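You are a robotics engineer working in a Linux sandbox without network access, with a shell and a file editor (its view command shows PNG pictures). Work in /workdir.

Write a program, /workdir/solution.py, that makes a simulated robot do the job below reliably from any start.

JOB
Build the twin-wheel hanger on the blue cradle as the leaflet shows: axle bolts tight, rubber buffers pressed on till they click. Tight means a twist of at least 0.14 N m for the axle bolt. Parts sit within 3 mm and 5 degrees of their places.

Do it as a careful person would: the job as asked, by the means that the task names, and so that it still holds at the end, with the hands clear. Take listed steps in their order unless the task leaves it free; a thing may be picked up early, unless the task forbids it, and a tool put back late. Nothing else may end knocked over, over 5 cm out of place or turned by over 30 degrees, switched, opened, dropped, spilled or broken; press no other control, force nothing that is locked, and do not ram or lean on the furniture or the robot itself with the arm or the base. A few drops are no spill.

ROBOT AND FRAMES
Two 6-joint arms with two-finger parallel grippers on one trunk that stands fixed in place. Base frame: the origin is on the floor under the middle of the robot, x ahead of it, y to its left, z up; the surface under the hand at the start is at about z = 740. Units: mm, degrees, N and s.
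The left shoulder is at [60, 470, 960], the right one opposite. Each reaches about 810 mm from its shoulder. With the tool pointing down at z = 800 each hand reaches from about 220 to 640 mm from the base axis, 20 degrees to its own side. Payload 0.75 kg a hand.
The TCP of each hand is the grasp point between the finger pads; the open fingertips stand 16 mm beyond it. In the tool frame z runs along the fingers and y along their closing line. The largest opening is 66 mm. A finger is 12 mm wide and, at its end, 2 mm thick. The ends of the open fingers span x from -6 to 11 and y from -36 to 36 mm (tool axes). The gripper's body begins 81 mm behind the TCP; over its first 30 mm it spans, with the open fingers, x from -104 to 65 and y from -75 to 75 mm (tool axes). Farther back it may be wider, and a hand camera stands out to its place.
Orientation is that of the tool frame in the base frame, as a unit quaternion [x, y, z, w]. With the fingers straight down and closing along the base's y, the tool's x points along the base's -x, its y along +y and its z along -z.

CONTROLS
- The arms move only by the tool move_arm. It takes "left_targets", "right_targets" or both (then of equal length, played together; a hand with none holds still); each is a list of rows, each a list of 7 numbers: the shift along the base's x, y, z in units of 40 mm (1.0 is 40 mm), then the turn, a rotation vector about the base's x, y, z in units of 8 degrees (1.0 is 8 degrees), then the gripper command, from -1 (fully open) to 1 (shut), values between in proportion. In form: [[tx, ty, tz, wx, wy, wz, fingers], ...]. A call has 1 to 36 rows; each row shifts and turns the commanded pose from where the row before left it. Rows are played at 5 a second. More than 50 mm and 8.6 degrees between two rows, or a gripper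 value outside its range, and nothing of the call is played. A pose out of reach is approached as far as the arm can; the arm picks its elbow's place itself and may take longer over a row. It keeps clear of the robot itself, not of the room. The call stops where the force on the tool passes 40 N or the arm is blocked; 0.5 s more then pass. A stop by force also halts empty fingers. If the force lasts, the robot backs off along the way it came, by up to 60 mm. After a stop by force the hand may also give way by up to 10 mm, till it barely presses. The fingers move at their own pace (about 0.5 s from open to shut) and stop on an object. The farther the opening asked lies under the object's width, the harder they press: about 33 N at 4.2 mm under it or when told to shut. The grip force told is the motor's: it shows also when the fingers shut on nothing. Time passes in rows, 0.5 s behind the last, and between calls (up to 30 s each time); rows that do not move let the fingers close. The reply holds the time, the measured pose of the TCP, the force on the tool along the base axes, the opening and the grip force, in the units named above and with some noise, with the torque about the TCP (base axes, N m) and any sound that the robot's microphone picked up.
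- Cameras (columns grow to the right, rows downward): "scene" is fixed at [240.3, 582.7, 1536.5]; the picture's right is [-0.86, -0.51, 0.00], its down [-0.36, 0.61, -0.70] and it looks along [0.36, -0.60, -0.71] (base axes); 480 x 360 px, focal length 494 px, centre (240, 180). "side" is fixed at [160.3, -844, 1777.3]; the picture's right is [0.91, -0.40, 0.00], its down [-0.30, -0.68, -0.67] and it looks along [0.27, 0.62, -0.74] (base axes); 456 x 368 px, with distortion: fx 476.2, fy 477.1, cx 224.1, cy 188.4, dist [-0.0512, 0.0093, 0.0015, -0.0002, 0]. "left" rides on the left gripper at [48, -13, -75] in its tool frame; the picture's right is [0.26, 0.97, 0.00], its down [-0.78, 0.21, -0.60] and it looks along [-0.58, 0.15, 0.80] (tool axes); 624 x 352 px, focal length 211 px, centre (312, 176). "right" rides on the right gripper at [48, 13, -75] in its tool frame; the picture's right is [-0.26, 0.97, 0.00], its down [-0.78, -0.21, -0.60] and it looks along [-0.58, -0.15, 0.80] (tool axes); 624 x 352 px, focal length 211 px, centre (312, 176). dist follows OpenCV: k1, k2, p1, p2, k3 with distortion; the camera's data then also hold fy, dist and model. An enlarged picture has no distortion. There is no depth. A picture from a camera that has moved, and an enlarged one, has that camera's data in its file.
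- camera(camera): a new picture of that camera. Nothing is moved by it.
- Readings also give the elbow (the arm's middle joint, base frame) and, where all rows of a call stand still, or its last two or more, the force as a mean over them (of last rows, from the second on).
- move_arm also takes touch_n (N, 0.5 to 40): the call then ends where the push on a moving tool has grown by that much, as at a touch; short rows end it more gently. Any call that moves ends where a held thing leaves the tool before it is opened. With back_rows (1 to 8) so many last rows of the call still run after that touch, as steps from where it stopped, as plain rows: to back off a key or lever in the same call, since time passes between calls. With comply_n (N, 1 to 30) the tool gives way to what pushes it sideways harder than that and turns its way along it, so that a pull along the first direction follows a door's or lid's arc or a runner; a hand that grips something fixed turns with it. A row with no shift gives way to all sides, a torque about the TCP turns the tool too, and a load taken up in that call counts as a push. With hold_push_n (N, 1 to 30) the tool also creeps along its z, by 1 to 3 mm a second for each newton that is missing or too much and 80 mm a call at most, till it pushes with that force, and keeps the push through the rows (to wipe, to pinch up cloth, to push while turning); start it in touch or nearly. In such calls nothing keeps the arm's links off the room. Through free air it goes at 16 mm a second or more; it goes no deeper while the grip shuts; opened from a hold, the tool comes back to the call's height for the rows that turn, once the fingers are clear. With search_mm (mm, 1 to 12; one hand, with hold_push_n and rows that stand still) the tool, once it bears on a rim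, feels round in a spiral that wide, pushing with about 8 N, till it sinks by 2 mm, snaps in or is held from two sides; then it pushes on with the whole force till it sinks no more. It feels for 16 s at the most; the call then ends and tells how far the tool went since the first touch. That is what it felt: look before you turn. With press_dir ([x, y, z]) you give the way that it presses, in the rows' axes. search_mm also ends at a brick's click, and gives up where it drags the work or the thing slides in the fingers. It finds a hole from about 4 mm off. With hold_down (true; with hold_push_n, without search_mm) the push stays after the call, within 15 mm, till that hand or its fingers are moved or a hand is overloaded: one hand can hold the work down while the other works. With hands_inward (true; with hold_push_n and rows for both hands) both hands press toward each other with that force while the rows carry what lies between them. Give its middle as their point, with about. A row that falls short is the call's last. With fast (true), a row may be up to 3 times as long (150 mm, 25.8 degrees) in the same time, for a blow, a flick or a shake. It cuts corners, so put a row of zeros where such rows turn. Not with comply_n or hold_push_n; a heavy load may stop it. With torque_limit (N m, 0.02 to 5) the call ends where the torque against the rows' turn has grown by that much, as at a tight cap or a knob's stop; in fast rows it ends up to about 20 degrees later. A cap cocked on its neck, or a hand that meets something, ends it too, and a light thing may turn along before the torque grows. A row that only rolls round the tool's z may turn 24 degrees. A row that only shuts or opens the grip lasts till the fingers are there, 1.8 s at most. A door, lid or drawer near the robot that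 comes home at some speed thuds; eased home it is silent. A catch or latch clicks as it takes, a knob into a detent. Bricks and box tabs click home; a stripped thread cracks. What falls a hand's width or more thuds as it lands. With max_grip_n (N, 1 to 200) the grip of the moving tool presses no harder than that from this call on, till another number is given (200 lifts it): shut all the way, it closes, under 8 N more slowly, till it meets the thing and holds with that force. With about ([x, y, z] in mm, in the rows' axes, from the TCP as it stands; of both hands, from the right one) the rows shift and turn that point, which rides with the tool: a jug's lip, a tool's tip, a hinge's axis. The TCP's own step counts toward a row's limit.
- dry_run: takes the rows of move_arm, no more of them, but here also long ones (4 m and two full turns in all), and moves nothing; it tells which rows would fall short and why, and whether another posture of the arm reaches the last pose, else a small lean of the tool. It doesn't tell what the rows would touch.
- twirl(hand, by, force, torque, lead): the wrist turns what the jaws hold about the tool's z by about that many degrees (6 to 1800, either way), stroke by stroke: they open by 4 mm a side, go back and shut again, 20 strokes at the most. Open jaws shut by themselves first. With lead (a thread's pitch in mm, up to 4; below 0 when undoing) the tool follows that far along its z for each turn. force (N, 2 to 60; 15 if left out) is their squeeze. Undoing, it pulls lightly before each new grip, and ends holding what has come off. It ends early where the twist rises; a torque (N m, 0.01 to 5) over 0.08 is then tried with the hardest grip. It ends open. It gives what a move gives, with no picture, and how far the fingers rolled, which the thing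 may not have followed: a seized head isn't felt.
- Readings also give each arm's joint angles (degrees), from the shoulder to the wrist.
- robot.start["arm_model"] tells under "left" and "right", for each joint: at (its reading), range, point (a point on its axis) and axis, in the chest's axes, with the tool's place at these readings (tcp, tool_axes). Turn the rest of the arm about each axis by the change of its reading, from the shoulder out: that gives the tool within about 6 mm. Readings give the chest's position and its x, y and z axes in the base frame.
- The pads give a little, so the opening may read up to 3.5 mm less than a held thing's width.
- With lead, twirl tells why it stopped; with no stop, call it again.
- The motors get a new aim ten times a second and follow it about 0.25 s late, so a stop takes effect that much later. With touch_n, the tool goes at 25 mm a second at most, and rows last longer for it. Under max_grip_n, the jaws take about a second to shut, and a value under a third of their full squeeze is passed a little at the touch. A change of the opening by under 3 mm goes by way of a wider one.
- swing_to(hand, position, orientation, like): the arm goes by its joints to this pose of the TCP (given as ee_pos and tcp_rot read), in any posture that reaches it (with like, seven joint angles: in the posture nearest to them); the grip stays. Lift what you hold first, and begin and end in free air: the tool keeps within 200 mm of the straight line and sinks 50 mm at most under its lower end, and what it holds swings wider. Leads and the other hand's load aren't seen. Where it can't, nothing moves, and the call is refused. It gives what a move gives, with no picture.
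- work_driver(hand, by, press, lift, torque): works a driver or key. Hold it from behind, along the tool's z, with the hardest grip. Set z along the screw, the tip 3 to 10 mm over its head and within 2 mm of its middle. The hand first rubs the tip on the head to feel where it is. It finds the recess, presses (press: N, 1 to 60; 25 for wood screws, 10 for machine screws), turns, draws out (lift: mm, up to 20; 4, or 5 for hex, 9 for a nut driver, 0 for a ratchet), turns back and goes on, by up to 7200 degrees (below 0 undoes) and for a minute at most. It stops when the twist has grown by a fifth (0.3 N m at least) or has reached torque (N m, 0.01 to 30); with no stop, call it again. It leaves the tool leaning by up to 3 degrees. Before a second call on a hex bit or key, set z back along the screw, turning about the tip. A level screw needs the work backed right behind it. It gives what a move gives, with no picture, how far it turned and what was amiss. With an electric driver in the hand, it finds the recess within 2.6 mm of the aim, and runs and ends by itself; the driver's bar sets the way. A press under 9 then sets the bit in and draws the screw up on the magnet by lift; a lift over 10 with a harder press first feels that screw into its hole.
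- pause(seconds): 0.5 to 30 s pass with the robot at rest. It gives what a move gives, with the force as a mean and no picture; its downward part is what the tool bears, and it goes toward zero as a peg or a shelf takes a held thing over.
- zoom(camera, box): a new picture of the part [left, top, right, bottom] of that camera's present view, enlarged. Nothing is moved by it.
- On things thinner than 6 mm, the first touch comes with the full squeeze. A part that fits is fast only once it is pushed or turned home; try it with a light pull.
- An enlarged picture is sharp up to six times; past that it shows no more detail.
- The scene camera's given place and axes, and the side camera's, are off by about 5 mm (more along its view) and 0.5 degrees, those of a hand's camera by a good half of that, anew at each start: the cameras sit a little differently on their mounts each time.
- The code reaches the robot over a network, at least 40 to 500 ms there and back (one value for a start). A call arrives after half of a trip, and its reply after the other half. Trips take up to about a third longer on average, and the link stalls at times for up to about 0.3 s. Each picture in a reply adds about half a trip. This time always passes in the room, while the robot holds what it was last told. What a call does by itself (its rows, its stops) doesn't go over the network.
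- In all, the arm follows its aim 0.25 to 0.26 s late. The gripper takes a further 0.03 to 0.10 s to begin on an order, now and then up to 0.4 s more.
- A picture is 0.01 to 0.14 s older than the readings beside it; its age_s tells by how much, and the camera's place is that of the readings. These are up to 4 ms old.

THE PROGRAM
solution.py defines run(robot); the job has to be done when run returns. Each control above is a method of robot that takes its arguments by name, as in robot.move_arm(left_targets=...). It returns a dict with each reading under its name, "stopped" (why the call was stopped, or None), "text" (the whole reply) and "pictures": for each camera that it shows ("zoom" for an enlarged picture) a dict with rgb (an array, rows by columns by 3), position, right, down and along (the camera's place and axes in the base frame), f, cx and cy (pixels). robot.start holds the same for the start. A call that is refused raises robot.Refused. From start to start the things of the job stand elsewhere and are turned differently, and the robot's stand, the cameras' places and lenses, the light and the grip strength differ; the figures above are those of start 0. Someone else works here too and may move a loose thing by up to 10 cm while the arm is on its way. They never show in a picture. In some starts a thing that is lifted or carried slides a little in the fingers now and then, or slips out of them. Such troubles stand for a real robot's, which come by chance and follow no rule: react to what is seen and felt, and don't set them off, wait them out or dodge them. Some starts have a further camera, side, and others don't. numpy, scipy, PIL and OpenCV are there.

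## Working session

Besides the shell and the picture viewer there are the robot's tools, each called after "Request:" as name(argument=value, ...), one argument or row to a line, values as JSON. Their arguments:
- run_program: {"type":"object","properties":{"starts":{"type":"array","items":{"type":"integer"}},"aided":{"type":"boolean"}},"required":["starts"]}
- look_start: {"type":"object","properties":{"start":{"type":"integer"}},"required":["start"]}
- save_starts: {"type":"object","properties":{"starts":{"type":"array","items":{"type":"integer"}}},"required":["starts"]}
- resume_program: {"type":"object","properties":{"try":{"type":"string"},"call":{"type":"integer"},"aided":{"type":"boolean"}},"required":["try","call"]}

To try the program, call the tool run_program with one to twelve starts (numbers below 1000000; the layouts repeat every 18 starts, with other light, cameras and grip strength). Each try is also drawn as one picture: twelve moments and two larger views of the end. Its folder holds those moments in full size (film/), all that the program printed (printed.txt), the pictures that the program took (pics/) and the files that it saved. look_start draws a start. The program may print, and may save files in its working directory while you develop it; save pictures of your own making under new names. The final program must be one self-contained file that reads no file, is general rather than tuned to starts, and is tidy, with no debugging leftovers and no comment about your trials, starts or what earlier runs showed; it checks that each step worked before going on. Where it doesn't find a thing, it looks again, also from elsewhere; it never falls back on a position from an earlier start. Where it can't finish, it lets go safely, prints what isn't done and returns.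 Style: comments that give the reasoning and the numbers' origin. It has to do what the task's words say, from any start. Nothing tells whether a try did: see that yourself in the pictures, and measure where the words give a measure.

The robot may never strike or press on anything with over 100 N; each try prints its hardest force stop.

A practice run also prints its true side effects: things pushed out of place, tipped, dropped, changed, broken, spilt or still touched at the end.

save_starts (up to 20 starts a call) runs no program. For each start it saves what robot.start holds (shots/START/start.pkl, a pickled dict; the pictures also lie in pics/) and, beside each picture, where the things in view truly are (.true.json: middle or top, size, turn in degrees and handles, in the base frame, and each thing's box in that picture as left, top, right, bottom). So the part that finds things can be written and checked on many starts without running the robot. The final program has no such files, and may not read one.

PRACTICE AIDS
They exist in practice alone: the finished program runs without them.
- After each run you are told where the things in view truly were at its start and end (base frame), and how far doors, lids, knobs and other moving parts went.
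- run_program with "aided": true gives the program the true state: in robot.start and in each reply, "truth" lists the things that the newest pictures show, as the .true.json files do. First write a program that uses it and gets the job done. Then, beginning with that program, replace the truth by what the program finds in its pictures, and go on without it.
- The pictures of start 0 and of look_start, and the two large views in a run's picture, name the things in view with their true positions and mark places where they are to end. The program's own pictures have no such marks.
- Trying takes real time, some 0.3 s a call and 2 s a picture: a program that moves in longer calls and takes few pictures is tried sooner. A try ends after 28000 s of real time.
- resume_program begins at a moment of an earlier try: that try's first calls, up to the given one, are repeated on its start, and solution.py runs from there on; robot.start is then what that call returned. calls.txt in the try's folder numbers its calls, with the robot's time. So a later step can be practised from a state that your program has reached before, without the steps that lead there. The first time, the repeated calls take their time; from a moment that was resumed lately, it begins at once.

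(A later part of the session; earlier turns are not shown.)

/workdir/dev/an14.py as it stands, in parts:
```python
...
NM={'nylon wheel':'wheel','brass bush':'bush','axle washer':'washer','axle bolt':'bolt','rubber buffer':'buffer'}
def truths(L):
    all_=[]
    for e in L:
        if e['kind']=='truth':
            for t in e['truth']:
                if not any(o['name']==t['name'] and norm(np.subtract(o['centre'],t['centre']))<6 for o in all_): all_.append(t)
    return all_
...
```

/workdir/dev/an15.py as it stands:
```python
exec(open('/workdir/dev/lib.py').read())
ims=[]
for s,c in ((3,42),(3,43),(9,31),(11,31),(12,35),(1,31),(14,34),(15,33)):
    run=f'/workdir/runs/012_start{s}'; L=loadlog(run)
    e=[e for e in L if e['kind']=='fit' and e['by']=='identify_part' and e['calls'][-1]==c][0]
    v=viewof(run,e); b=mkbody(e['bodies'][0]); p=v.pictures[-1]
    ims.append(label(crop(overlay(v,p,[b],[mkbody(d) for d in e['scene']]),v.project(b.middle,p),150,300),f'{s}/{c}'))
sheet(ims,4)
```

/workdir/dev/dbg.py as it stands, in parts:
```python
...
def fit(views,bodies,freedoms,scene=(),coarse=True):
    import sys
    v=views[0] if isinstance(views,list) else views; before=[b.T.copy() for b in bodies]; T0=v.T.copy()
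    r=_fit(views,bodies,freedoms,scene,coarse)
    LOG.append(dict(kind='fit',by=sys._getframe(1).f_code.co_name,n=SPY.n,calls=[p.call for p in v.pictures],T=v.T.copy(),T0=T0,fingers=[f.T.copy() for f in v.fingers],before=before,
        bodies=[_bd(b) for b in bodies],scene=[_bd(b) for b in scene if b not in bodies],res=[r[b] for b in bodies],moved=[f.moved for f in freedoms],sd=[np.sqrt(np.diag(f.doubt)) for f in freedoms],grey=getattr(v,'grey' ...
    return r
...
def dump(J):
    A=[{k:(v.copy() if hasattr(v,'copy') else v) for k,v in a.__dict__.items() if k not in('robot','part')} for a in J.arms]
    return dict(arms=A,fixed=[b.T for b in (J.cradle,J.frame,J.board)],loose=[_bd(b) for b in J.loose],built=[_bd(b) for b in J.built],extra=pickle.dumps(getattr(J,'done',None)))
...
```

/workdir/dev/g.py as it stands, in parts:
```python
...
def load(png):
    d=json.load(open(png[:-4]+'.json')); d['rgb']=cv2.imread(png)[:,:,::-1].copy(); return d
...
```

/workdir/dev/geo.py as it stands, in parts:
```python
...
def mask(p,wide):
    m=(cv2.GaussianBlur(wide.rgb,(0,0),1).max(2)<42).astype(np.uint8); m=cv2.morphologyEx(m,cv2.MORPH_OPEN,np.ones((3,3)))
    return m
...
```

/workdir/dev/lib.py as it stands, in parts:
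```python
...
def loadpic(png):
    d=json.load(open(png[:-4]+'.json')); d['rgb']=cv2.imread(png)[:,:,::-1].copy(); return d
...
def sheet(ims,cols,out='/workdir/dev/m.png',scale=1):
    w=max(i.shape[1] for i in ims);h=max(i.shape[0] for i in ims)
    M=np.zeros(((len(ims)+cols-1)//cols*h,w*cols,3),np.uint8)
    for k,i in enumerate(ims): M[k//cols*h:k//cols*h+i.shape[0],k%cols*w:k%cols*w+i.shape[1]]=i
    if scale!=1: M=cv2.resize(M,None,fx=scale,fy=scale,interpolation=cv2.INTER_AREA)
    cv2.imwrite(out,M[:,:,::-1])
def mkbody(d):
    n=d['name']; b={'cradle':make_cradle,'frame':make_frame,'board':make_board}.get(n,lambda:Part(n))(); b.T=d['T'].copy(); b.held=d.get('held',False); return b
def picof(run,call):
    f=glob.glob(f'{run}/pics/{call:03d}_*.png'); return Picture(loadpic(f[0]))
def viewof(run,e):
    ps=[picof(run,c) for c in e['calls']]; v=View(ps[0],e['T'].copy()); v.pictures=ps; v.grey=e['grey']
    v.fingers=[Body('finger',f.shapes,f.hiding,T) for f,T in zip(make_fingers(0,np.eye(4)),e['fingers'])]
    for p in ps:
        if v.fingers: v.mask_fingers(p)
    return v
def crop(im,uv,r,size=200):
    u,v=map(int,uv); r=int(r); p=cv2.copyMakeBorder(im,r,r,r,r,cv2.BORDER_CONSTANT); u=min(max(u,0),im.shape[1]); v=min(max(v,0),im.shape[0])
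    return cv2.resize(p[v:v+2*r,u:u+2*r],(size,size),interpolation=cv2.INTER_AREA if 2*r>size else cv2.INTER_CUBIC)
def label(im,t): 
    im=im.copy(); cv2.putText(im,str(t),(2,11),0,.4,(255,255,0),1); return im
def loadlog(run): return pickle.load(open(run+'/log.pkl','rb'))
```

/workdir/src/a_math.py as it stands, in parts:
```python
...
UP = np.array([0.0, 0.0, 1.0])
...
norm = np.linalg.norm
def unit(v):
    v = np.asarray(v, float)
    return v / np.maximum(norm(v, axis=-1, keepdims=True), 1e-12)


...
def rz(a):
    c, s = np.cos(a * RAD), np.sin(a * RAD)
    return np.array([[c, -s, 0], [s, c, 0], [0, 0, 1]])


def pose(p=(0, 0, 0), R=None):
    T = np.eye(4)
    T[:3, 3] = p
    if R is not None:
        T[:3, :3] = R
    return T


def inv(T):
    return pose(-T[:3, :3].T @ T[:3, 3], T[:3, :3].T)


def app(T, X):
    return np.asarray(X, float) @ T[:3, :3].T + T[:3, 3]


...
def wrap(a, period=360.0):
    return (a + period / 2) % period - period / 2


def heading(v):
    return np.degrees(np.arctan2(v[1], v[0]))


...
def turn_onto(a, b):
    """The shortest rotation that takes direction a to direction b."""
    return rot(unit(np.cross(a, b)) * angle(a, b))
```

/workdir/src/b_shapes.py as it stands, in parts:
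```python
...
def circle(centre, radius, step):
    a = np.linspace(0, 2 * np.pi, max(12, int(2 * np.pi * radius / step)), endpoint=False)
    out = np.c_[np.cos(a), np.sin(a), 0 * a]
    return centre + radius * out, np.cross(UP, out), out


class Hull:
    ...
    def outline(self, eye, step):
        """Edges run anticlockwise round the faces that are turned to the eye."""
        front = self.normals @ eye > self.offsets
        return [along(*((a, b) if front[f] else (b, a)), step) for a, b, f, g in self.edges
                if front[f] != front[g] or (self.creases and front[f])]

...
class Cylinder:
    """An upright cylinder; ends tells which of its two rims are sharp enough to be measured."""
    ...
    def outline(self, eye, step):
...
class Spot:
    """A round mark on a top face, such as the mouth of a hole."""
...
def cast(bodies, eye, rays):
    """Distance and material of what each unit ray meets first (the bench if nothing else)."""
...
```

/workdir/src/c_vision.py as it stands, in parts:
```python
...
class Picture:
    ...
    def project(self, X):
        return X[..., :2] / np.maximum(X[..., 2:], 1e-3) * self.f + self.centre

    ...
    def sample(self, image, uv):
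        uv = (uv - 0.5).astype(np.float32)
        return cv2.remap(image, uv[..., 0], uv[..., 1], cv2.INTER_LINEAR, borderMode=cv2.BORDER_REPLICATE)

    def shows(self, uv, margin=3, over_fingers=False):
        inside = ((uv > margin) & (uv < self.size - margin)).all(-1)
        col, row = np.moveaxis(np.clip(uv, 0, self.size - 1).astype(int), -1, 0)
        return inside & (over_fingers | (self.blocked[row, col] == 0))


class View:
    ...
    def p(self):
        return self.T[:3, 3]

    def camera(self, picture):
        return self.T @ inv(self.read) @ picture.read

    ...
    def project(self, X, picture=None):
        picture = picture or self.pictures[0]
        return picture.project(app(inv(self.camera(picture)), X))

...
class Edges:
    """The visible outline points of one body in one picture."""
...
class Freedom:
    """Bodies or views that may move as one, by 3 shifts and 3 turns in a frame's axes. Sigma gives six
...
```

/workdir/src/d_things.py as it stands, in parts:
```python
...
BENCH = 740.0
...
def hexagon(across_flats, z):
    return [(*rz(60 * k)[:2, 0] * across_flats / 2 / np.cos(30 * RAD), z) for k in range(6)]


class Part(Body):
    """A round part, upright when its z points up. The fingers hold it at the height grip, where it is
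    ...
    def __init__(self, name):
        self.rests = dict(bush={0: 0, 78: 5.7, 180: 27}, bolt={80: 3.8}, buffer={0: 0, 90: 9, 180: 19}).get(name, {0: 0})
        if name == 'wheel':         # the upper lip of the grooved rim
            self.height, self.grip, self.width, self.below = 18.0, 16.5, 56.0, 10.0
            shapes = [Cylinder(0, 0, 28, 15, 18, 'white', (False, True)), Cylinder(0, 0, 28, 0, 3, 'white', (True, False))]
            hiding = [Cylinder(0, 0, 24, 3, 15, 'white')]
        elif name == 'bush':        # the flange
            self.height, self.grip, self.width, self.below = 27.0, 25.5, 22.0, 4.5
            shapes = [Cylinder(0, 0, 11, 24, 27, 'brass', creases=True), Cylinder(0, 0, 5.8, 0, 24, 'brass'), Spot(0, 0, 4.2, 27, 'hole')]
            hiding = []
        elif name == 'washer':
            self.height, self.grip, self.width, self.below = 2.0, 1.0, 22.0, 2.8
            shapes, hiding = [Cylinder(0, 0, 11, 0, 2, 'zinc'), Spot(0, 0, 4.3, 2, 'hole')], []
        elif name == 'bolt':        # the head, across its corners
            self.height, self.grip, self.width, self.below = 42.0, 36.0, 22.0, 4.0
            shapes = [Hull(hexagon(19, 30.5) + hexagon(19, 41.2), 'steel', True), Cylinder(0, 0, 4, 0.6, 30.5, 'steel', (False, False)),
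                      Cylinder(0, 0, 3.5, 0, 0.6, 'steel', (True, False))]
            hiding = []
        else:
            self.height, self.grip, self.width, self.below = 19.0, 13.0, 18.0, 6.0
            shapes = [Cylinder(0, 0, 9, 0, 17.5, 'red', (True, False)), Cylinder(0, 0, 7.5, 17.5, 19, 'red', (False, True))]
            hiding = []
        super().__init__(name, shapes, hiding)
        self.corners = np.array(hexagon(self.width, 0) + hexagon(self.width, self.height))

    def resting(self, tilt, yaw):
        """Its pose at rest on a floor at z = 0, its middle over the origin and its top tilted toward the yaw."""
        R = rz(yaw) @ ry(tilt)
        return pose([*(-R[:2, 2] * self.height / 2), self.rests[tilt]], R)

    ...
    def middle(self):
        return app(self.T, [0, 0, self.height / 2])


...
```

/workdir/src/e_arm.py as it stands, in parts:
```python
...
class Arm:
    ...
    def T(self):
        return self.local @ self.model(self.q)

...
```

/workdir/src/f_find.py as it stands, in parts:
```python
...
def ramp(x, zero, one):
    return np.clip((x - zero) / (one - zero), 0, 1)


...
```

View /workdir/dev/m.png

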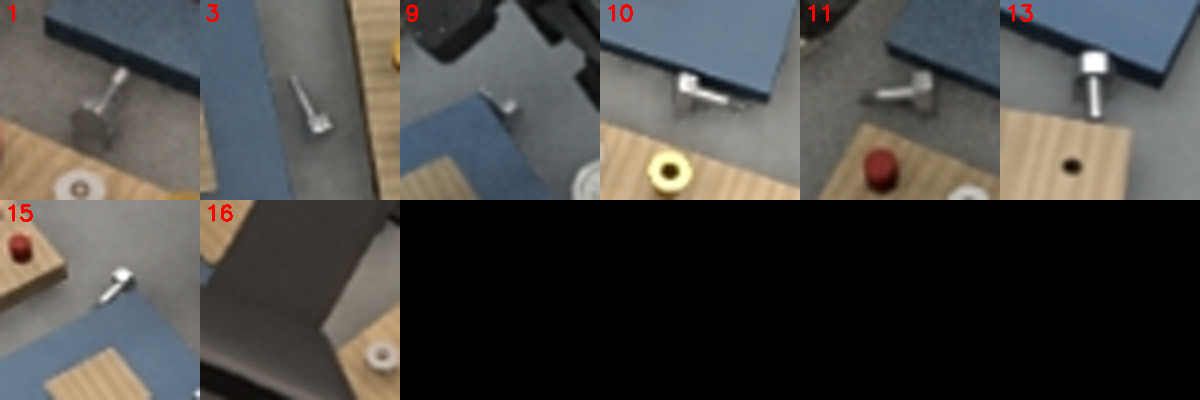

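```bash
cd /workdir; ls runs/012_start3/pics | grep png | tr '\n' ' ' | cut -c1-900; echo; head -12 runs/012_start3/calls.txt | cut -c1-150
```

```text
000_left.png 000_right.png 000_scene.png 000_side.png 005_left.png 006_zoom.png 008_left.png 011_left.png 013_left.png 014_zoom.png 015_zoom.png 016_zoom.png 018_zoom.png 019_zoom.png 020_zoom.png 021_zoom.png 022_zoom.png 023_zoom.png 024_zoom.png 026_zoom.png 027_zoom.png 031_right.png 032_zoom.png 033_zoom.png 034_zoom.png 036_zoom.png 037_zoom.png 038_zoom.png 039_zoom.png 040_zoom.png 041_zoom.png 043_zoom.png 044_zoom.png 046_right.png 049_right.png 050_zoom.png 051_zoom.png 052_zoom.png 053_zoom.png 054_zoom.png 055_zoom.png 057_zoom.png 058_zoom.png 060_right.png 062_zoom.png 063_zoom.png 064_zoom.png 065_zoom.png 066_zoom.png 067_zoom.png 069_zoom.png 073_left.png 074_zoom.png 075_zoom.png 076_zoom.png 077_zoom.png 078_zoom.png 081_left.png 082_zoom.png 083_zoom.png 084_zoom.png 085_zoom.png 086_zoom.png 087_zoom.png 088_zoom.png 

1 2.5 s swing_to
2 3.8 s swing_to
3 6.5 s move_arm
4 6.8 s camera
5 7.3 s zoom
6 9.4 s move_arm
7 9.7 s camera
8 12.1 s move_arm
9 12.4 s camera
10 14.8 s move_arm
11 15.1 s camera
12 16.3 s zoom
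```

```bash
cd /workdir; python3 - <<'E'
s=open('dev/lib.py').read()
s=s.replace("""    f=glob.glob(f'{run}/pics/{call:03d}_*.png'); return Picture(loadpic(f[0]))""","""    return Picture(loadpic(picfile(run,call)))
@lru_cache
def _picmap(run):
    calls=[int(l.split()[0]) for l in open(run+'/calls.txt') if len(l.split())>3 and l.split()[0].isdigit() and l.split()[3] in('camera','zoom')]
    files=sorted((f for f in glob.glob(run+'/pics/*.png') if not f.split('/')[-1].startswith('000')),key=lambda f:int(f.split('/')[-1].split('_')[0]))
    return dict(zip(calls[len(calls)-len(files):],files))
def picfile(run,call): return _picmap(run)[call]""")
open('dev/lib.py','w').write(s)
E
grep -c -E "camera|zoom" runs/012_start3/calls.txt; ls runs/012_start3/pics/*.png | wc -l; python3 dev/an15.py
```

```text
61
65
```

View /workdir/dev/m.png

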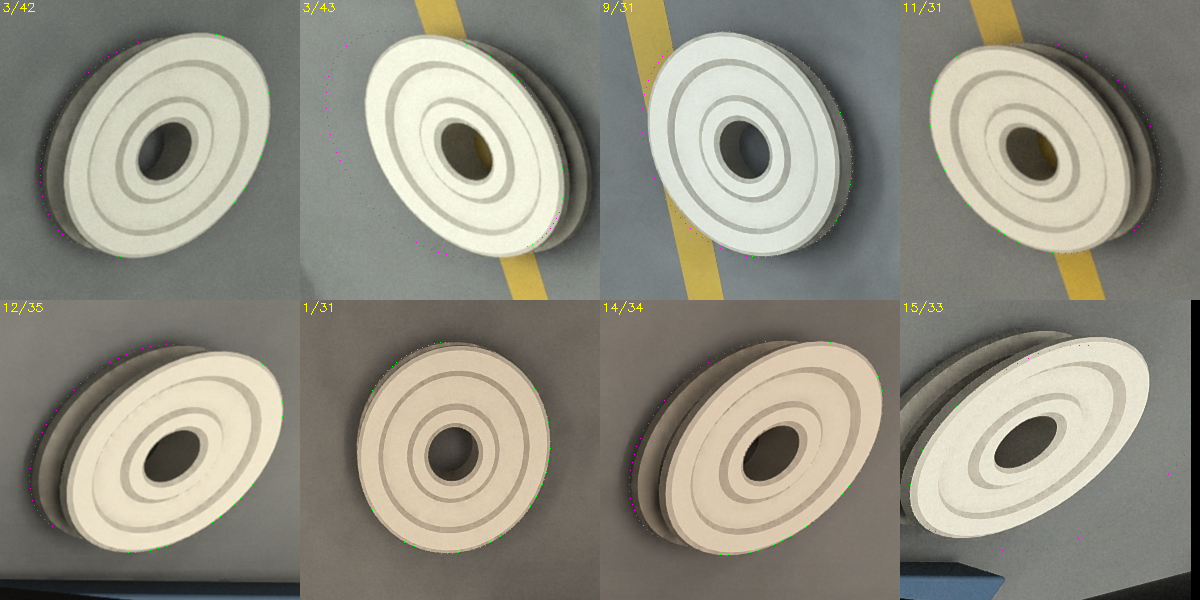

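```bash
cd /workdir; cat > dev/an16.py <<'E'
exec(open('/workdir/dev/an14.py').read().split("if __name__")[0])
C=[]
for s in (1,3,6,8,9,10,11,12,13,14,15,16):
    run=f'/workdir/runs/012_start{s}'; L=loadlog(run); TT=truths(L)
    cr=[t for t in TT if t['name']=='axle board'][0]; st=[e for e in L if e['kind']=='mark'][-1]['state']
    off=np.array(cr['centre'][:2])-st['fixed'][2][:2,3]
    G=defaultdict(list)
    for e in L:
        if e['kind']=='fit' and e['by']=='identify_part' and e['bodies'][0]['name']=='bolt': G[tuple(e['calls'])].append(e)
    for c,es in G.items():
        e=max(es,key=lambda e:e['res'][0][0]*(e['res'][0][1]>30)); p=Part('bolt'); p.T=es[0]['before'][0]
        m=p.middle[:2]+off; t=min(TT,key=lambda t:norm(np.array(t['centre'][:2])-m)); d=norm(np.array(t['centre'][:2])-m)
        C.append(dict(s=s,run=run,e=e,first=es[0],name=NM.get(t['name'],t['name']) if d<25 else '-',truth=t,off=off,share=e['res'][0][0],place=p.middle))
pickle.dump(C,open('/workdir/dev/boltc.pkl','wb'))
ims=[]
for c in [c for c in C if c['name']=='bolt']:
    v=viewof(c['run'],c['e']); p=v.pictures[-1]; d=norm(c['place']-v.p)
    ims.append(label(crop(p.rgb,v.project(c['place'],p),36*p.f/d,130),f"{c['s']}/{c['e']['calls'][-1]} {c['share']:.2f}"))
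print(len(ims),len(C)); sheet(ims,10)
E
python3 dev/an16.py
```

```text
53 455
```

View /workdir/dev/m.png

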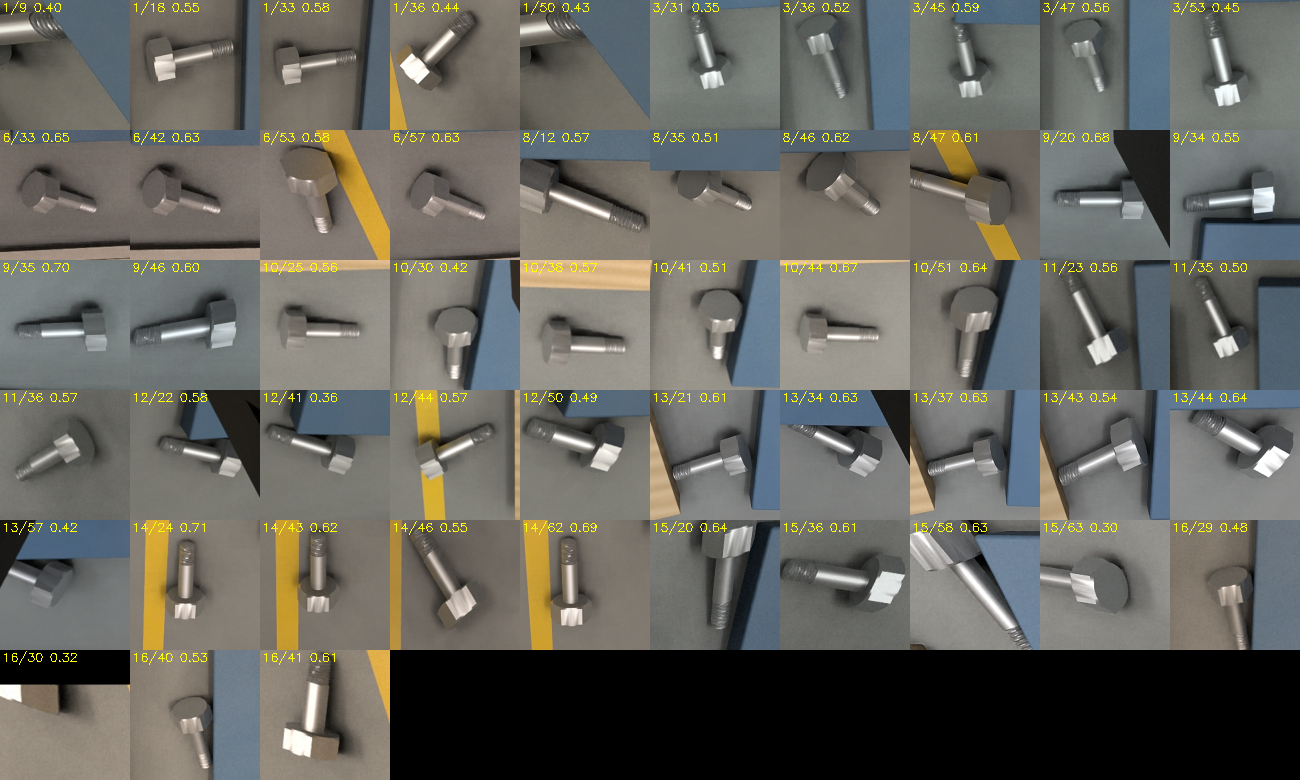

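```bash
cd /workdir; cat > dev/an17.py <<'E'
exec(open('/workdir/dev/lib.py').read())
C=pickle.load(open('/workdir/dev/boltc.pkl','rb'))
ims=[]
for c in sorted([c for c in C if c['name']!='bolt'],key=lambda c:-c['share'])[:48]:
    v=viewof(c['run'],c['e']); p=v.pictures[-1]; d=app(inv(v.camera(p)),c['place'])[2]
    ims.append(label(crop(p.rgb,v.project(c['place'],p),40*p.f/d,100),f"{c['place'][0]:.0f},{c['place'][1]:.0f} {c['share']:.1f}"))
sheet(ims,12)
E
python3 dev/an17.py
```

```text
(no output)
```

View /workdir/dev/m.png

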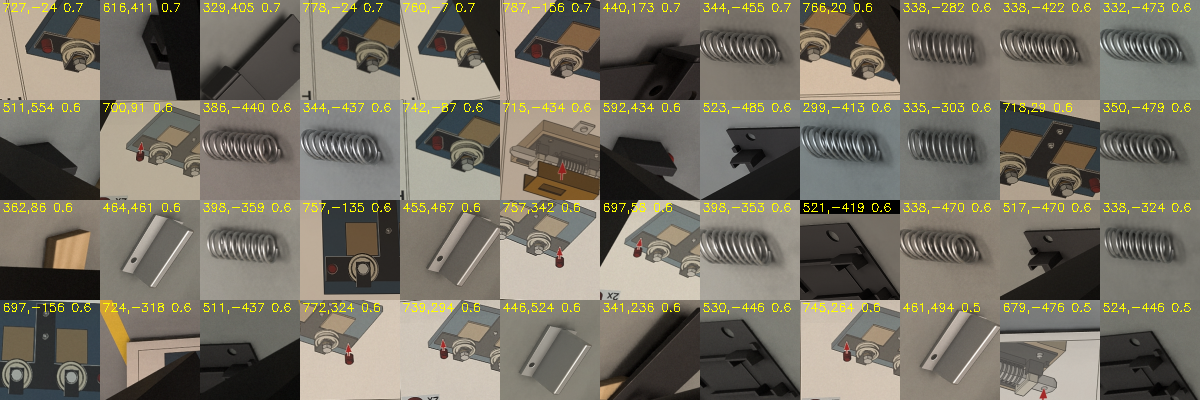

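```bash
cd /workdir; cat > dev/an18.py <<'E'
exec(open('/workdir/dev/lib.py').read())
C=pickle.load(open('/workdir/dev/boltc.pkl','rb'))
roll=float(sys.argv[1]); ims=[]; R=[]
for c in [c for c in C if c['name']=='bolt' and c['share']>0.45]:
    v=viewof(c['run'],c['e']); p=v.pictures[-1]; known=[mkbody(d) for d in c['e']['scene']]
    b=Part('bolt'); t=c['truth']
    b.T=pose([*(np.array(t['centre'][:2])-c['off']),740])@b.resting(80,t['yaw']-90)@pose(R=rz(roll))
    r=fit(v,[b],[Freedom(b,[3.5,3.5,1,0,0,5],pose(b.middle))],known)[b]; R.append(r[0])
    d=app(inv(v.camera(p)),b.middle)[2]
    if len(ims)<18 and len(R)%2:
        im=p.rgb.copy(); e=Edges(v,p,b,[b]+known,2.0)
        for u in e.uv: cv2.circle(im,(int(u[0]),int(u[1])),0,(0,255,0),-1)
        ims.append(label(crop(im,v.project(b.middle,p),27*p.f/d,220),f"{r[0]:.2f}"))
print(np.mean(R),np.sort(R)); sheet(ims,6)
E
export OMP_NUM_THREADS=1; python3 dev/an18.py 0; python3 dev/an18.py 30
```

```text
0.5926613547528937 [0.39 0.46 0.51 0.52 0.52 0.53 0.53 0.54 0.54 0.55 0.55 0.55 0.55 0.56 0.57 0.57 0.57 0.57 0.57 0.58 0.59 0.6  0.6  0.6  0.61 0.61 0.61 0.62 0.62 0.63 0.64 0.64 0.64 0.64 0.65 0.66 0.67 0.68 0.68
 0.68 0.69 0.69 0.7 ]
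0.7103433998883613 [0.53 0.54 0.54 0.55 0.55 0.57 0.6  0.61 0.62 0.63 0.64 0.66 0.68 0.68 0.7  0.71 0.71 0.71 0.71 0.71 0.73 0.73 0.74 0.74 0.74 0.74 0.75 0.76 0.76 0.77 0.77 0.77 0.77 0.78 0.79 0.79 0.8  0.81 0.81
 0.82 0.82 0.83 0.87]
```

View /workdir/dev/m.png

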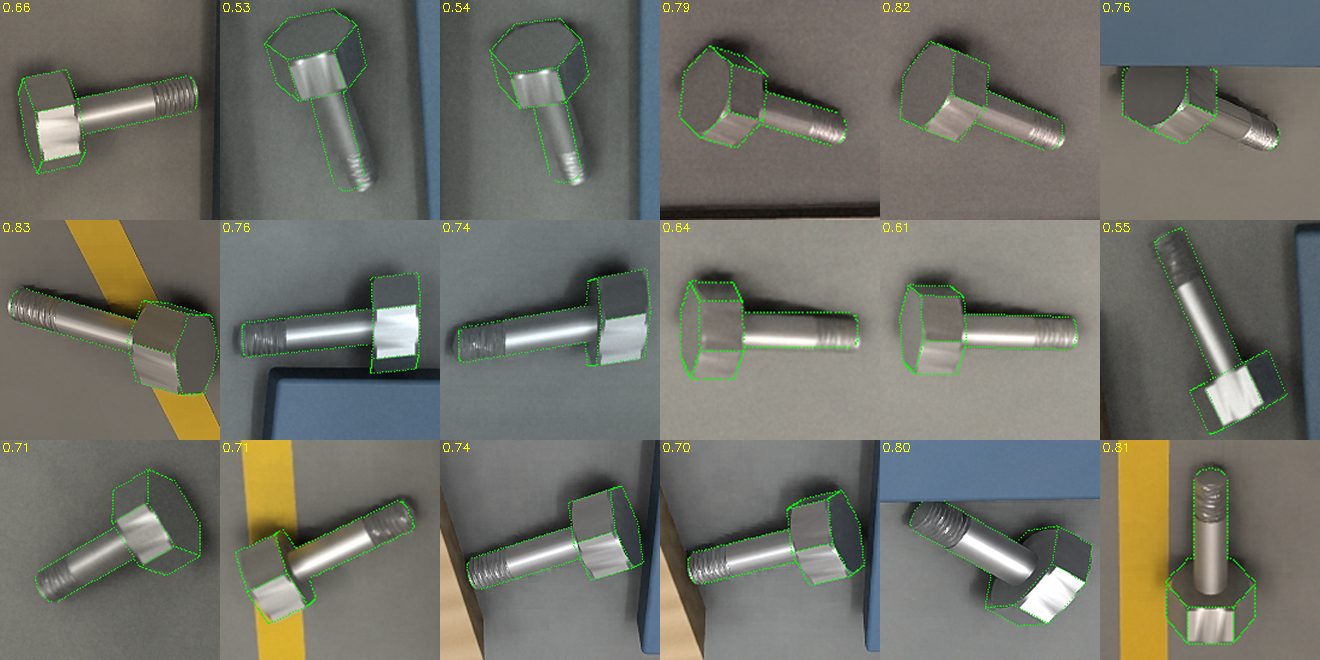

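```bash
cd /workdir; python3 - <<'E'
s=open('src/d_things.py').read()
s=s.replace("rz(60 * k)[:2, 0]","rz(30 + 60 * k)[:2, 0]")
s=s.replace("""            shapes = [Cylinder(0, 0, 28, 15, 18, 'white', (False, True)), Cylinder(0, 0, 28, 0, 3, 'white', (True, False))]
            hiding = [Cylinder(0, 0, 24, 3, 15, 'white')]
""","""            shapes = [Cylinder(0, 0, 28, 15, 17, 'white', (False, True), True), Spot(0, 0, 7.2, 17, 'hole')]
            hiding = [Cylinder(0, 0, 24, 3, 15, 'white'), Cylinder(0, 0, 28, 0, 3, 'white')]
""")
open('src/d_things.py','w').write(s)
s=open('src/f_find.py').read()
s+='''

def stands_out(view, part, known):
    """Of all edges near a part, the share that lies within its outline. A bigger thing has many outside it.
    Known things and painted lines on the bench don't count; the rest has to look like bench."""
    picture, step = view.pictures[-1], 0.7
    across = np.stack(np.meshgrid(*[np.arange(-36, 36, step)] * 2, [0.0]), -1)[:, :, 0]
    X = part.middle + across @ turn_onto(UP, view.p - part.middle).T
    uv, rays = view.project(X, picture), unit(X - view.p).reshape(-1, 3)
    t = picture.sample(picture.tones, uv)

    def grown(mask, mm):
        return cv2.distanceTransform(np.uint8(~mask.reshape(X.shape[:2])), cv2.DIST_L2, 3) * step <= mm

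    own, others = (cast(bodies, view.p, rays)[0] < np.inf for bodies in ([part], known))
    inside = grown(own, 1) & picture.shows(uv)
    band = grown(own, 12) & ~grown(own, 1.5)
    around = band & picture.shows(uv) & ~grown(others, 3) & ~grown(abs(t[..., 1] - view.grey[1]) > 0.5, 2)
    if around.sum() < 0.3 * band.sum() or not -0.7 < np.median(t[around, 0]) - view.grey[0] < 0.3:
        return 0.0
    edge = ramp(norm(np.gradient(t[..., 0]), axis=0) / step, 0.06, 0.2)
    return edge[inside].sum() / (edge[inside].sum() + edge[around].mean() * band.sum() + 20)
'''
open('src/f_find.py','w').write(s)
E
cat > dev/an19.py <<'E'
exec(open('/workdir/dev/lib.py').read())
from multiprocessing import Pool
C=pickle.load(open('/workdir/dev/boltc.pkl','rb'))
def job(c):
    v=viewof(c['run'],c['e']); known=[mkbody(d) for d in c['e']['scene']]; b=Part('bolt'); O=[]
    for yaw in range(0,360,30):
        b.T=pose([*c['place'][:2],740])@b.resting(80,yaw)
        r=fit(v,[b],[Freedom(b,[3.5,3.5,1,0,0,12],pose(b.middle))],known)[b]
        O.append((r[0],r[1],stands_out(v,b,known),b.T))
    return O
t=time.time()
with Pool(2) as P: R=P.map(job,C,8)
pickle.dump(R,open('/workdir/dev/boltr.pkl','wb')); print(time.time()-t)
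E
export OMP_NUM_THREADS=1; python3 dev/an19.py
```

```text
202.57028722763062
```

```bash
cd /workdir; cat > dev/an20.py <<'E'
exec(open('/workdir/dev/lib.py').read())
C=pickle.load(open('/workdir/dev/boltc.pkl','rb')); R=pickle.load(open('/workdir/dev/boltr.pkl','rb'))
B=[];N=[]
for c,O in zip(C,R):
    o=max(O,key=lambda o:(o[0]*o[2])*(o[1]>30)); b=Part('bolt'); b.T=o[3]; t=c['truth']
    if c['name']=='bolt': B.append((o[0]*o[2],f"{c['s']}/{c['e']['calls'][-1]} {o[0]:.2f} {o[2]:.2f} n{o[1]} d{norm(b.middle[:2]+c['off']-t['centre'][:2]):.0f} y{wrap(heading(b.T[:,2])-t['yaw']+90):.0f}"))
    else: N.append((o[0]*o[2],f"{c['name'][:6]} {c['s']}/{c['e']['calls'][-1]} {o[0]:.2f} {o[2]:.2f} n{o[1]}"))
print(' | '.join(f'{s:.2f} {t}' for s,t in sorted(B)[:32])); print(); print(' | '.join(f'{s:.2f} {t}' for s,t in sorted(N)[::-1][:14]))
E
python3 dev/an20.py
```

```text
0.20 16/40 0.40 0.50 n111 d9 y-143 | 0.20 1/9 0.42 0.48 n65 d7 y-18 | 0.21 1/36 0.42 0.52 n125 d18 y-92 | 0.22 10/30 0.38 0.58 n110 d16 y161 | 0.22 12/22 0.40 0.55 n84 d15 y23 | 0.23 16/30 0.28 0.83 n65 d21 y-96 | 0.23 14/43 0.43 0.55 n70 d14 y-159 | 0.25 13/57 0.39 0.65 n70 d20 y151 | 0.25 12/41 0.60 0.42 n68 d10 y23 | 0.28 15/63 0.46 0.59 n114 d12 y-2 | 0.28 16/29 0.52 0.54 n89 d16 y152 | 0.29 1/50 0.52 0.56 n67 d18 y-37 | 0.32 3/31 0.45 0.70 n144 d12 y0 | 0.39 13/37 0.71 0.55 n139 d3 y-1 | 0.42 13/21 0.74 0.57 n138 d2 y-1 | 0.42 13/34 0.58 0.72 n86 d14 y0 | 0.42 3/36 0.56 0.76 n136 d2 y22 | 0.43 14/46 0.57 0.75 n141 d1 y-0 | 0.44 16/41 0.66 0.66 n112 d6 y-1 | 0.44 13/43 0.71 0.62 n141 d2 y-0 | 0.45 9/20 0.62 0.72 n101 d4 y1 | 0.45 1/33 0.67 0.67 n145 d1 y1 | 0.45 11/23 0.59 0.77 n128 d2 y-3 | 0.47 10/44 0.64 0.73 n140 d1 y1 | 0.47 10/51 0.77 0.61 n131 d1 y-0 | 0.47 8/47 0.61 0.77 n122 d2 y-4 | 0.48 3/47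 0.61 0.78 n144 d3 y21 | 0.49 15/20 0.80 0.61 n122 d1 y-0 | 0.49 11/35 0.59 0.84 n148 d4 y1 | 0.50 1/18 0.68 0.72 n146 d0 y0 | 0.50 10/38 0.59 0.83 n116 d7 y2 | 0.50 10/25 0.61 0.81 n124 d2 y-1

0.44 - 16/62 0.51 0.86 n74 | 0.41 floor  11/61 0.64 0.64 n100 | 0.40 - 6/16 0.61 0.66 n41 | 0.39 floor  9/58 0.50 0.77 n107 | 0.39 coil s 3/49 0.60 0.65 n105 | 0.38 floor  8/55 0.52 0.74 n122 | 0.38 - 10/11 0.57 0.66 n112 | 0.38 - 6/31 0.67 0.56 n43 | 0.38 coil s 6/47 0.68 0.55 n115 | 0.37 - 9/38 0.40 0.94 n85 | 0.37 - 10/68 0.54 0.70 n112 | 0.37 floor  9/7 0.50 0.75 n109 | 0.37 coil s 13/39 0.65 0.57 n107 | 0.37 - 6/73 0.56 0.66 n61
```

```bash
cd /workdir; cat > dev/an21.py <<'E'
exec(open('/workdir/dev/lib.py').read())
C=pickle.load(open('/workdir/dev/boltc.pkl','rb')); R=pickle.load(open('/workdir/dev/boltr.pkl','rb'))
rows=[]
for c,O in zip(C,R):
    o=max(O,key=lambda o:(o[0]*o[2])*(o[1]>30)); b=Part('bolt'); b.T=o[3]; t=c['truth']
    if c['name']!='bolt' or abs(wrap(heading(b.T[:,2])-t['yaw']+90))>5 or o[0]<0.6: continue
    v=viewof(c['run'],c['e']); p=v.pictures[-1]; step=.5
    A=np.stack(np.meshgrid(*[np.arange(-30,30,step)]*2,[0.]),-1)[:,:,0]; X=b.middle+A@turn_onto(UP,v.p-b.middle).T
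    rays=unit(X-v.p); d=cast([b],v.p,rays.reshape(-1,3))[0].reshape(X.shape[:2]); P=v.p+rays*np.where(np.isfinite(d),d,np.nan)[...,None]
    n=unit(np.cross(*np.gradient(P,axis=(0,1)))); n*=-np.sign((n*rays).sum(-1))[...,None]
    r=rays-2*(rays*n).sum(-1)[...,None]*n; tt=p.sample(p.tones,v.project(X,p))[...,0]; bg=np.median(tt[~np.isfinite(d)])
    ok=np.isfinite(r[...,2]); z=app(inv(b.T),P)[...,2]
    out=[]
    for m in (ok&(z>11)&(z<30),ok&(z>30.4),ok&(z<10)):
        out.append([np.median(tt[k])-bg if (k:=m&(r[...,2]>a)&(r[...,2]<=a+.25)).sum()>5 else np.nan for a in np.arange(-1,1,.25)])
    rows.append(out)
rows=np.array(rows)
for i in range(3): print(np.nanmean(rows[:,i],0),np.nanstd(rows[:,i],0),sep='\n')
E
python3 dev/an21.py 2>/dev/null
```

```text
[-0.46 -0.33 -0.27 -0.22 -0.16 -0.06  0.12  0.47]
[0.41 0.3  0.18 0.13 0.12 0.12 0.15 0.17]
[-0.45 -0.25 -0.15 -0.16 -0.08  0.09  0.18  0.3 ]
[0.15 0.16 0.17 0.17 0.2  0.23 0.2  0.27]
[-0.48 -0.43 -0.38 -0.29 -0.19 -0.1  -0.01 -0.02]
[0.32 0.27 0.22 0.12 0.15 0.23 0.27 0.14]
```

```bash
cd /workdir; python3 - <<'E'
s=open('src/f_find.py').read()
s=s[:s.index('\n\ndef stands_out')]
s+='''

def match_bolt(view, place, floor, known):
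    """The lying bolt near a place that looks most like the picture: the correlation and its pose.

    A bolt's outline is faint against the bench, but its shading is steady: bright steel is the lighter, the
    higher the ray points that it mirrors. That is drawn for each heading and slid over the picture."""
    bolt, picture, step, half = Part('bolt'), view.pictures[-1], 0.8, 38
    facing = turn_onto(UP, view.p - place)
    rays = unit(place + np.stack(np.meshgrid(*[np.arange(-70, 71) * step] * 2, [0.0]), -1)[:, :, 0] @ facing.T - view.p)
    uv = view.project(view.p + rays, picture)
    t = picture.sample(cv2.GaussianBlur(picture.tones, (0, 0), 0.4 * step * picture.f / norm(view.p - place)), uv) - view.grey

    def grown(mask, mm):
        return cv2.distanceTransform(np.uint8(~mask), cv2.DIST_L2, 3) * step <= mm

    others = np.isfinite(cast(known, view.p, rays.reshape(-1, 3))[0]).reshape(uv.shape[:2]) & (floor < BENCH + 1)
    plain = picture.shows(uv) & ~grown(others, 1.5) & ~grown(abs(t[..., 1]) > 0.45, 1)
    level = np.clip(np.median(t[plain, 0]), -0.6, 0.2) if plain.mean() > 0.2 else 0.0
    seen = np.float32((t[..., 0] - level) * plain)
    best, middle = (0.0, None), rays[70 - half:71 + half, 70 - half:71 + half]
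    for yaw in range(0, 360, 10):
        bolt.T = pose([*place[:2], floor]) @ bolt.resting(80, yaw)
        depth = cast([bolt], view.p, middle.reshape(-1, 3))[0].reshape(middle.shape[:2])
        own = np.isfinite(depth)
        normals = unit(np.cross(*np.gradient(middle * np.where(own, depth, depth[own].max())[..., None], axis=(0, 1))))
        mirrored = middle[..., 2] - 2 * (middle * normals).sum(-1) * normals[..., 2]
        drawn = np.where(own, 0.28 * mirrored - 0.2 + 0.6 * np.maximum(mirrored, 0) ** 4, -0.15 * grown(own, 2.5))
        window = np.float32(grown(own, 9))
        drawn = np.float32(cv2.GaussianBlur(drawn, (0, 0), 0.6))
        slide = lambda image, template: cv2.matchTemplate(image, template, cv2.TM_CCORR)
        score = slide(seen, drawn) / np.sqrt((slide(seen ** 2, window) + 1) * (drawn ** 2).sum())
        i, j = np.unravel_index(score.argmax(), score.shape)
        if score[i, j] > best[0]:
            ray = rays[i + half, j + half]
            best = score[i, j], pose(view.p + ray * (place[2] - view.p[2]) / ray[2] - place) @ bolt.T
    return best
'''
open('src/f_find.py','w').write(s)
E
cat > dev/an19.py <<'E'
exec(open('/workdir/dev/lib.py').read())
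from multiprocessing import Pool
C=pickle.load(open('/workdir/dev/boltc.pkl','rb'))
def job(c):
    v=viewof(c['run'],c['e']); known=[mkbody(d) for d in c['e']['scene']]; b=Part('bolt')
    sc,b.T=match_bolt(v,c['place'],740,known)
    if b.T is None: return 0,0,0,np.eye(4),np.eye(4)
    T0=b.T.copy(); r=fit(v,[b],[Freedom(b,[1,1,1,0,0,4],pose(b.middle))],known)[b]
    return r[0],r[1],sc,b.T,T0
t=time.time()
with Pool(2) as P: R=P.map(job,C,8)
pickle.dump(R,open('/workdir/dev/boltr.pkl','wb')); print(time.time()-t)
B=[];N=[]
for c,o in zip(C,R):
    b=Part('bolt'); b.T=o[3]; t=c['truth']
    if c['name']=='bolt': B.append((o[2],f"{c['s']}/{c['e']['calls'][-1]} {o[0]:.2f} n{o[1]} d{norm(b.middle[:2]+c['off']-t['centre'][:2]):.0f} y{wrap(heading(b.T[:,2])-t['yaw']+90):.0f}"))
    else: N.append((o[2],f"{c['name'][:6]} {c['s']}/{c['e']['calls'][-1]} {o[0]:.2f} n{o[1]}"))
print(' | '.join(f'{s:.2f} {t}' for s,t in sorted(B)[:22])); print(np.median([b[0] for b in B])); print(' | '.join(f'{s:.2f} {t}' for s,t in sorted(N)[::-1][:14]))
E
export OMP_NUM_THREADS=1; python3 dev/an19.py
```

```text
68.22298979759216
0.00 1/33 0.00 n0 d465 y85 | 0.00 1/36 0.00 n0 d441 y50 | 0.00 1/50 0.00 n0 d465 y85 | 0.00 1/9 0.00 n0 d465 y85 | 0.00 10/25 0.00 n0 d744 y105 | 0.00 10/30 0.00 n0 d602 y173 | 0.00 10/38 0.00 n0 d744 y105 | 0.00 10/41 0.00 n0 d602 y173 | 0.00 10/44 0.00 n0 d744 y105 | 0.00 10/51 0.00 n0 d602 y173 | 0.00 11/23 0.00 n0 d471 y-25 | 0.00 12/22 0.00 n0 d583 y-78 | 0.00 13/21 0.00 n0 d577 y-117 | 0.00 13/34 0.00 n0 d595 y-68 | 0.00 13/37 0.00 n0 d577 y-117 | 0.00 14/46 0.00 n0 d326 y-37 | 0.00 14/62 0.00 n0 d663 y-1 | 0.00 15/36 0.00 n0 d338 y-83 | 0.00 15/58 0.00 n0 d407 y168 | 0.00 16/29 0.00 n0 d515 y169 | 0.00 16/30 0.00 n0 d544 y20 | 0.00 16/40 0.00 n0 d515 y169
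0.0
0.79 - 15/53 0.07 n105 | 0.78 - 14/44 0.03 n68 | 0.71 - 1/57 0.04 n82 | 0.69 - 12/39 0.20 n65 | 0.63 - 6/71 0.58 n19 | 0.63 - 8/61 0.02 n144 | 0.60 - 12/38 0.00 n0 | 0.60 - 12/48 0.00 n101 | 0.59 wax po 15/7 0.05 n109 | 0.59 - 15/64 0.01 n93 | 0.59 - 1/56 0.07 n107 | 0.58 - 3/63 0.01 n72 | 0.58 - 8/53 0.01 n91 | 0.58 - 15/42 0.00 n106
```

```bash
cd /workdir; python3 - <<'E'
s=open('src/f_find.py').read()
s=s.replace("""    facing = turn_onto(UP, view.p - place)
    rays = unit(place + np.stack(np.meshgrid(*[np.arange(-70, 71) * step] * 2, [0.0]), -1)[:, :, 0] @ facing.T - view.p)
    uv = view.project(view.p + rays, picture)
""","""    X = place + np.stack(np.meshgrid(*[np.arange(-70, 71) * step] * 2, [0.0]), -1)[:, :, 0] @ turn_onto(UP, view.p - place).T
    rays, uv = unit(X - view.p), view.project(X, picture)
""")
open('src/f_find.py','w').write(s)
E
export OMP_NUM_THREADS=1; python3 dev/an19.py
```

```text
79.16432690620422
0.46 16/30 0.19 n85 d36 y176 | 0.50 3/47 0.39 n123 d13 y7 | 0.51 15/58 0.27 n89 d44 y-131 | 0.53 3/36 0.60 n136 d2 y18 | 0.54 10/51 0.17 n76 d37 y62 | 0.55 10/30 0.73 n98 d2 y1 | 0.55 16/40 0.65 n143 d5 y1 | 0.58 13/57 0.39 n79 d6 y15 | 0.58 9/20 0.55 n102 d3 y-5 | 0.59 1/33 0.60 n129 d2 y6 | 0.59 15/20 0.78 n122 d1 y-0 | 0.60 8/12 0.63 n116 d3 y5 | 0.60 16/29 0.74 n135 d4 y1 | 0.60 16/41 0.64 n112 d6 y-1 | 0.60 10/41 0.20 n100 d13 y-21 | 0.62 1/18 0.68 n146 d0 y0 | 0.64 12/44 0.35 n91 d23 y-106 | 0.65 12/41 0.63 n95 d1 y-4 | 0.65 12/22 0.83 n92 d1 y-0 | 0.65 8/35 0.71 n55 d3 y2 | 0.65 6/53 0.82 n109 d1 y0 | 0.66 9/35 0.65 n115 d4 y1
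0.6772189
0.86 - 10/60 0.34 n85 | 0.86 - 6/20 0.51 n65 | 0.85 - 3/20 0.19 n81 | 0.84 - 12/8 0.21 n81 | 0.84 - 15/14 0.35 n79 | 0.82 wax po 15/67 0.37 n78 | 0.80 - 10/45 0.29 n63 | 0.80 - 6/66 0.40 n87 | 0.79 - 10/24 0.35 n57 | 0.78 - 3/18 0.35 n55 | 0.78 - 16/42 0.40 n75 | 0.77 - 12/38 0.35 n75 | 0.77 - 8/37 0.41 n54 | 0.77 - 13/35 0.39 n70
```

```bash
cd /workdir; python3 - <<'E'
s=open('src/f_find.py').read()
s=s.replace("""    level = np.clip(np.median(t[plain, 0]), -0.6, 0.2) if plain.mean() > 0.2 else 0.0
    seen = np.float32((t[..., 0] - level) * plain)
""","""    seen = detail(t[..., 0], plain)
""")
s=s.replace("""    others = np.isfinite(cast(known""","""    def detail(image, valid):
        blurred = [cv2.GaussianBlur(np.float32(x), (0, 0), HP / step) for x in (image * valid, valid)]
        return np.float32(np.clip(image - blurred[0] / (blurred[1] + 1e-3), -CL, CL) * valid)

    others = np.isfinite(cast(known""")
s=s.replace("drawn = np.float32(cv2.GaussianBlur(drawn, (0, 0), 0.6))","drawn = detail(cv2.GaussianBlur(drawn, (0, 0), 0.6), np.ones_like(own))")
open('src/f_find.py','w').write(s)
s=open('dev/an19.py').read()
s=s.replace("def job","HP,CL=map(float,sys.argv[1:3])\ndef job").replace("[:22]","[:14]").replace("[:14]))\n","[:12]))\n")
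open('dev/an19.py','w').write(s)
E
export OMP_NUM_THREADS=1; python3 dev/an19.py 3 0.4;  python3 dev/an19.py 1.6 0.2
```

```text
78.8273572921753
0.28 16/30 0.15 n47 d21 y-67 | 0.33 6/53 0.81 n109 d1 y0 | 0.35 10/41 0.33 n107 d16 y175 | 0.35 13/57 0.68 n90 d3 y0 | 0.37 6/42 0.75 n114 d0 y-0 | 0.38 6/33 0.77 n116 d1 y-0 | 0.39 10/51 0.30 n131 d19 y174 | 0.39 6/57 0.79 n120 d2 y-0 | 0.40 10/30 0.72 n98 d1 y1 | 0.40 8/35 0.75 n55 d2 y1 | 0.47 3/47 0.62 n143 d3 y18 | 0.47 9/35 0.70 n104 d3 y-4 | 0.48 8/46 0.75 n117 d2 y0 | 0.49 15/58 0.79 n63 d1 y-0
0.55398285
0.58 floor  11/67 0.29 n82 | 0.56 floor  6/72 0.49 n37 | 0.52 floor  11/61 0.25 n114 | 0.51 floor  8/55 0.25 n110 | 0.51 - 15/48 0.63 n70 | 0.51 floor  13/61 0.24 n107 | 0.51 floor  3/64 0.25 n110 | 0.50 floor  1/60 0.27 n114 | 0.50 floor  16/57 0.25 n111 | 0.50 floor  9/7 0.20 n107 | 0.50 floor  1/62 0.25 n114 | 0.50 floor  9/58 0.22 n106
78.92586255073547
0.25 6/33 0.31 n135 d9 y-165 | 0.26 13/57 0.64 n89 d3 y-3 | 0.26 6/53 0.15 n130 d10 y172 | 0.27 16/30 0.21 n57 d16 y93 | 0.28 6/57 0.79 n120 d2 y-0 | 0.29 6/42 0.46 n103 d51 y20 | 0.29 10/41 0.38 n106 d15 y167 | 0.30 8/35 0.24 n105 d12 y-166 | 0.30 10/51 0.76 n131 d0 y-0 | 0.33 10/30 0.72 n98 d1 y1 | 0.34 10/44 0.32 n139 d12 y-2 | 0.34 13/37 0.72 n139 d3 y-1 | 0.34 10/25 0.37 n123 d13 y-3 | 0.34 8/46 0.75 n117 d2 y0
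0.42375982
0.42 floor  11/67 0.29 n82 | 0.41 - 8/54 0.37 n145 | 0.41 floor  9/7 0.21 n107 | 0.41 - 1/59 0.20 n142 | 0.41 - 11/70 0.26 n87 | 0.40 - 14/93 0.22 n126 | 0.40 floor  6/72 0.49 n37 | 0.40 - 13/26 0.27 n105 | 0.40 - 6/66 0.27 n126 | 0.39 floor  11/61 0.25 n114 | 0.39 - 8/14 0.22 n129 | 0.39 floor  16/57 0.25 n112
```

```bash
cd /workdir; python3 - <<'E'
s=open('src/f_find.py').read()
s=s.replace("best, middle = (0.0, None), rays","found, middle = [], rays")
s=s.replace("""        if score[i, j] > best[0]:
            ray = rays[i + half, j + half]
            best = score[i, j], pose(view.p + ray * (place[2] - view.p[2]) / ray[2] - place) @ bolt.T
    return best
""","""        ray = rays[i + half, j + half]
        found.append((score[i, j], pose(view.p + ray * (place[2] - view.p[2]) / ray[2] - place) @ bolt.T))
    tops = [this for i, this in enumerate(found) if this[0] >= max(found[i - 1][0], found[(i + 1) % len(found)][0], 0.25)]
    return sorted(tops, key=lambda top: -top[0])[:4]
""")
open('src/f_find.py','w').write(s)
E
cat > dev/an19.py <<'E'
exec(open('/workdir/dev/lib.py').read())
from multiprocessing import Pool
C=pickle.load(open('/workdir/dev/boltc.pkl','rb'))
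HP,CL=map(float,sys.argv[1:3])
def job(c):
    v=viewof(c['run'],c['e']); known=[mkbody(d) for d in c['e']['scene']]; b=Part('bolt'); O=[(0,0,0,np.eye(4))]
    for sc,b.T in match_bolt(v,c['place'],740,known):
        r=fit(v,[b],[Freedom(b,[1.2,1.2,1,0,0,6],pose(b.middle))],known)[b]; O.append((r[0],r[1],sc,b.T))
    return O
t=time.time()
with Pool(2) as P: R=P.map(job,C,8)
pickle.dump(R,open('/workdir/dev/boltr.pkl','wb')); print(time.time()-t)
B=[];N=[]
for c,O in zip(C,R):
    f=lambda o:(o[0]+o[2])*(o[1]>50)
    o=max(O,key=f); b=Part('bolt'); b.T=o[3]; t=c['truth']
    if c['name']=='bolt': B.append((f(o),f"{c['s']}/{c['e']['calls'][-1]} {o[0]:.2f} n{o[1]} d{norm(b.middle[:2]+c['off']-t['centre'][:2]):.0f} y{wrap(heading(b.T[:,2])-t['yaw']+90):.0f}"))
    else: N.append((f(o),f"{c['name'][:6]} {c['s']}/{c['e']['calls'][-1]} {o[0]:.2f} n{o[1]}"))
print(' | '.join(f'{s:.2f} {t}' for s,t in sorted(B)[:16])); print(np.median([b[0] for b in B])); print(' | '.join(f'{s:.2f} {t}' for s,t in sorted(N)[::-1][:12]))
E
export OMP_NUM_THREADS=1; python3 dev/an19.py 4 0.4
```

```text
105.0365059375763
0.00 16/30 0.00 n0 d544 y20 | 1.03 10/41 0.73 n82 d2 y1 | 1.04 13/57 0.65 n89 d3 y-0 | 1.10 3/47 0.59 n144 d3 y21 | 1.12 10/38 0.53 n107 d2 y1 | 1.14 10/30 0.74 n98 d1 y-0 | 1.15 6/53 0.79 n109 d1 y0 | 1.16 10/25 0.60 n126 d1 y2 | 1.17 16/40 0.62 n136 d5 y4 | 1.18 10/51 0.78 n131 d0 y-0 | 1.18 6/33 0.78 n116 d1 y-0 | 1.18 9/35 0.65 n115 d4 y1 | 1.19 6/42 0.77 n114 d1 y0 | 1.20 8/35 0.76 n55 d2 y1 | 1.20 1/33 0.61 n129 d2 y6 | 1.21 15/58 0.70 n64 d2 y3
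1.2763638496398926
1.16 - 15/48 0.64 n70 | 1.08 - 13/20 0.60 n68 | 1.05 - 11/51 0.62 n63 | 1.00 - 3/19 0.55 n67 | 0.99 - 9/9 0.54 n74 | 0.98 - 11/49 0.53 n60 | 0.94 - 16/46 0.56 n68 | 0.94 - 1/57 0.52 n113 | 0.94 - 1/53 0.67 n70 | 0.93 - 16/42 0.55 n98 | 0.93 - 9/12 0.64 n67 | 0.92 - 8/41 0.55 n100
```

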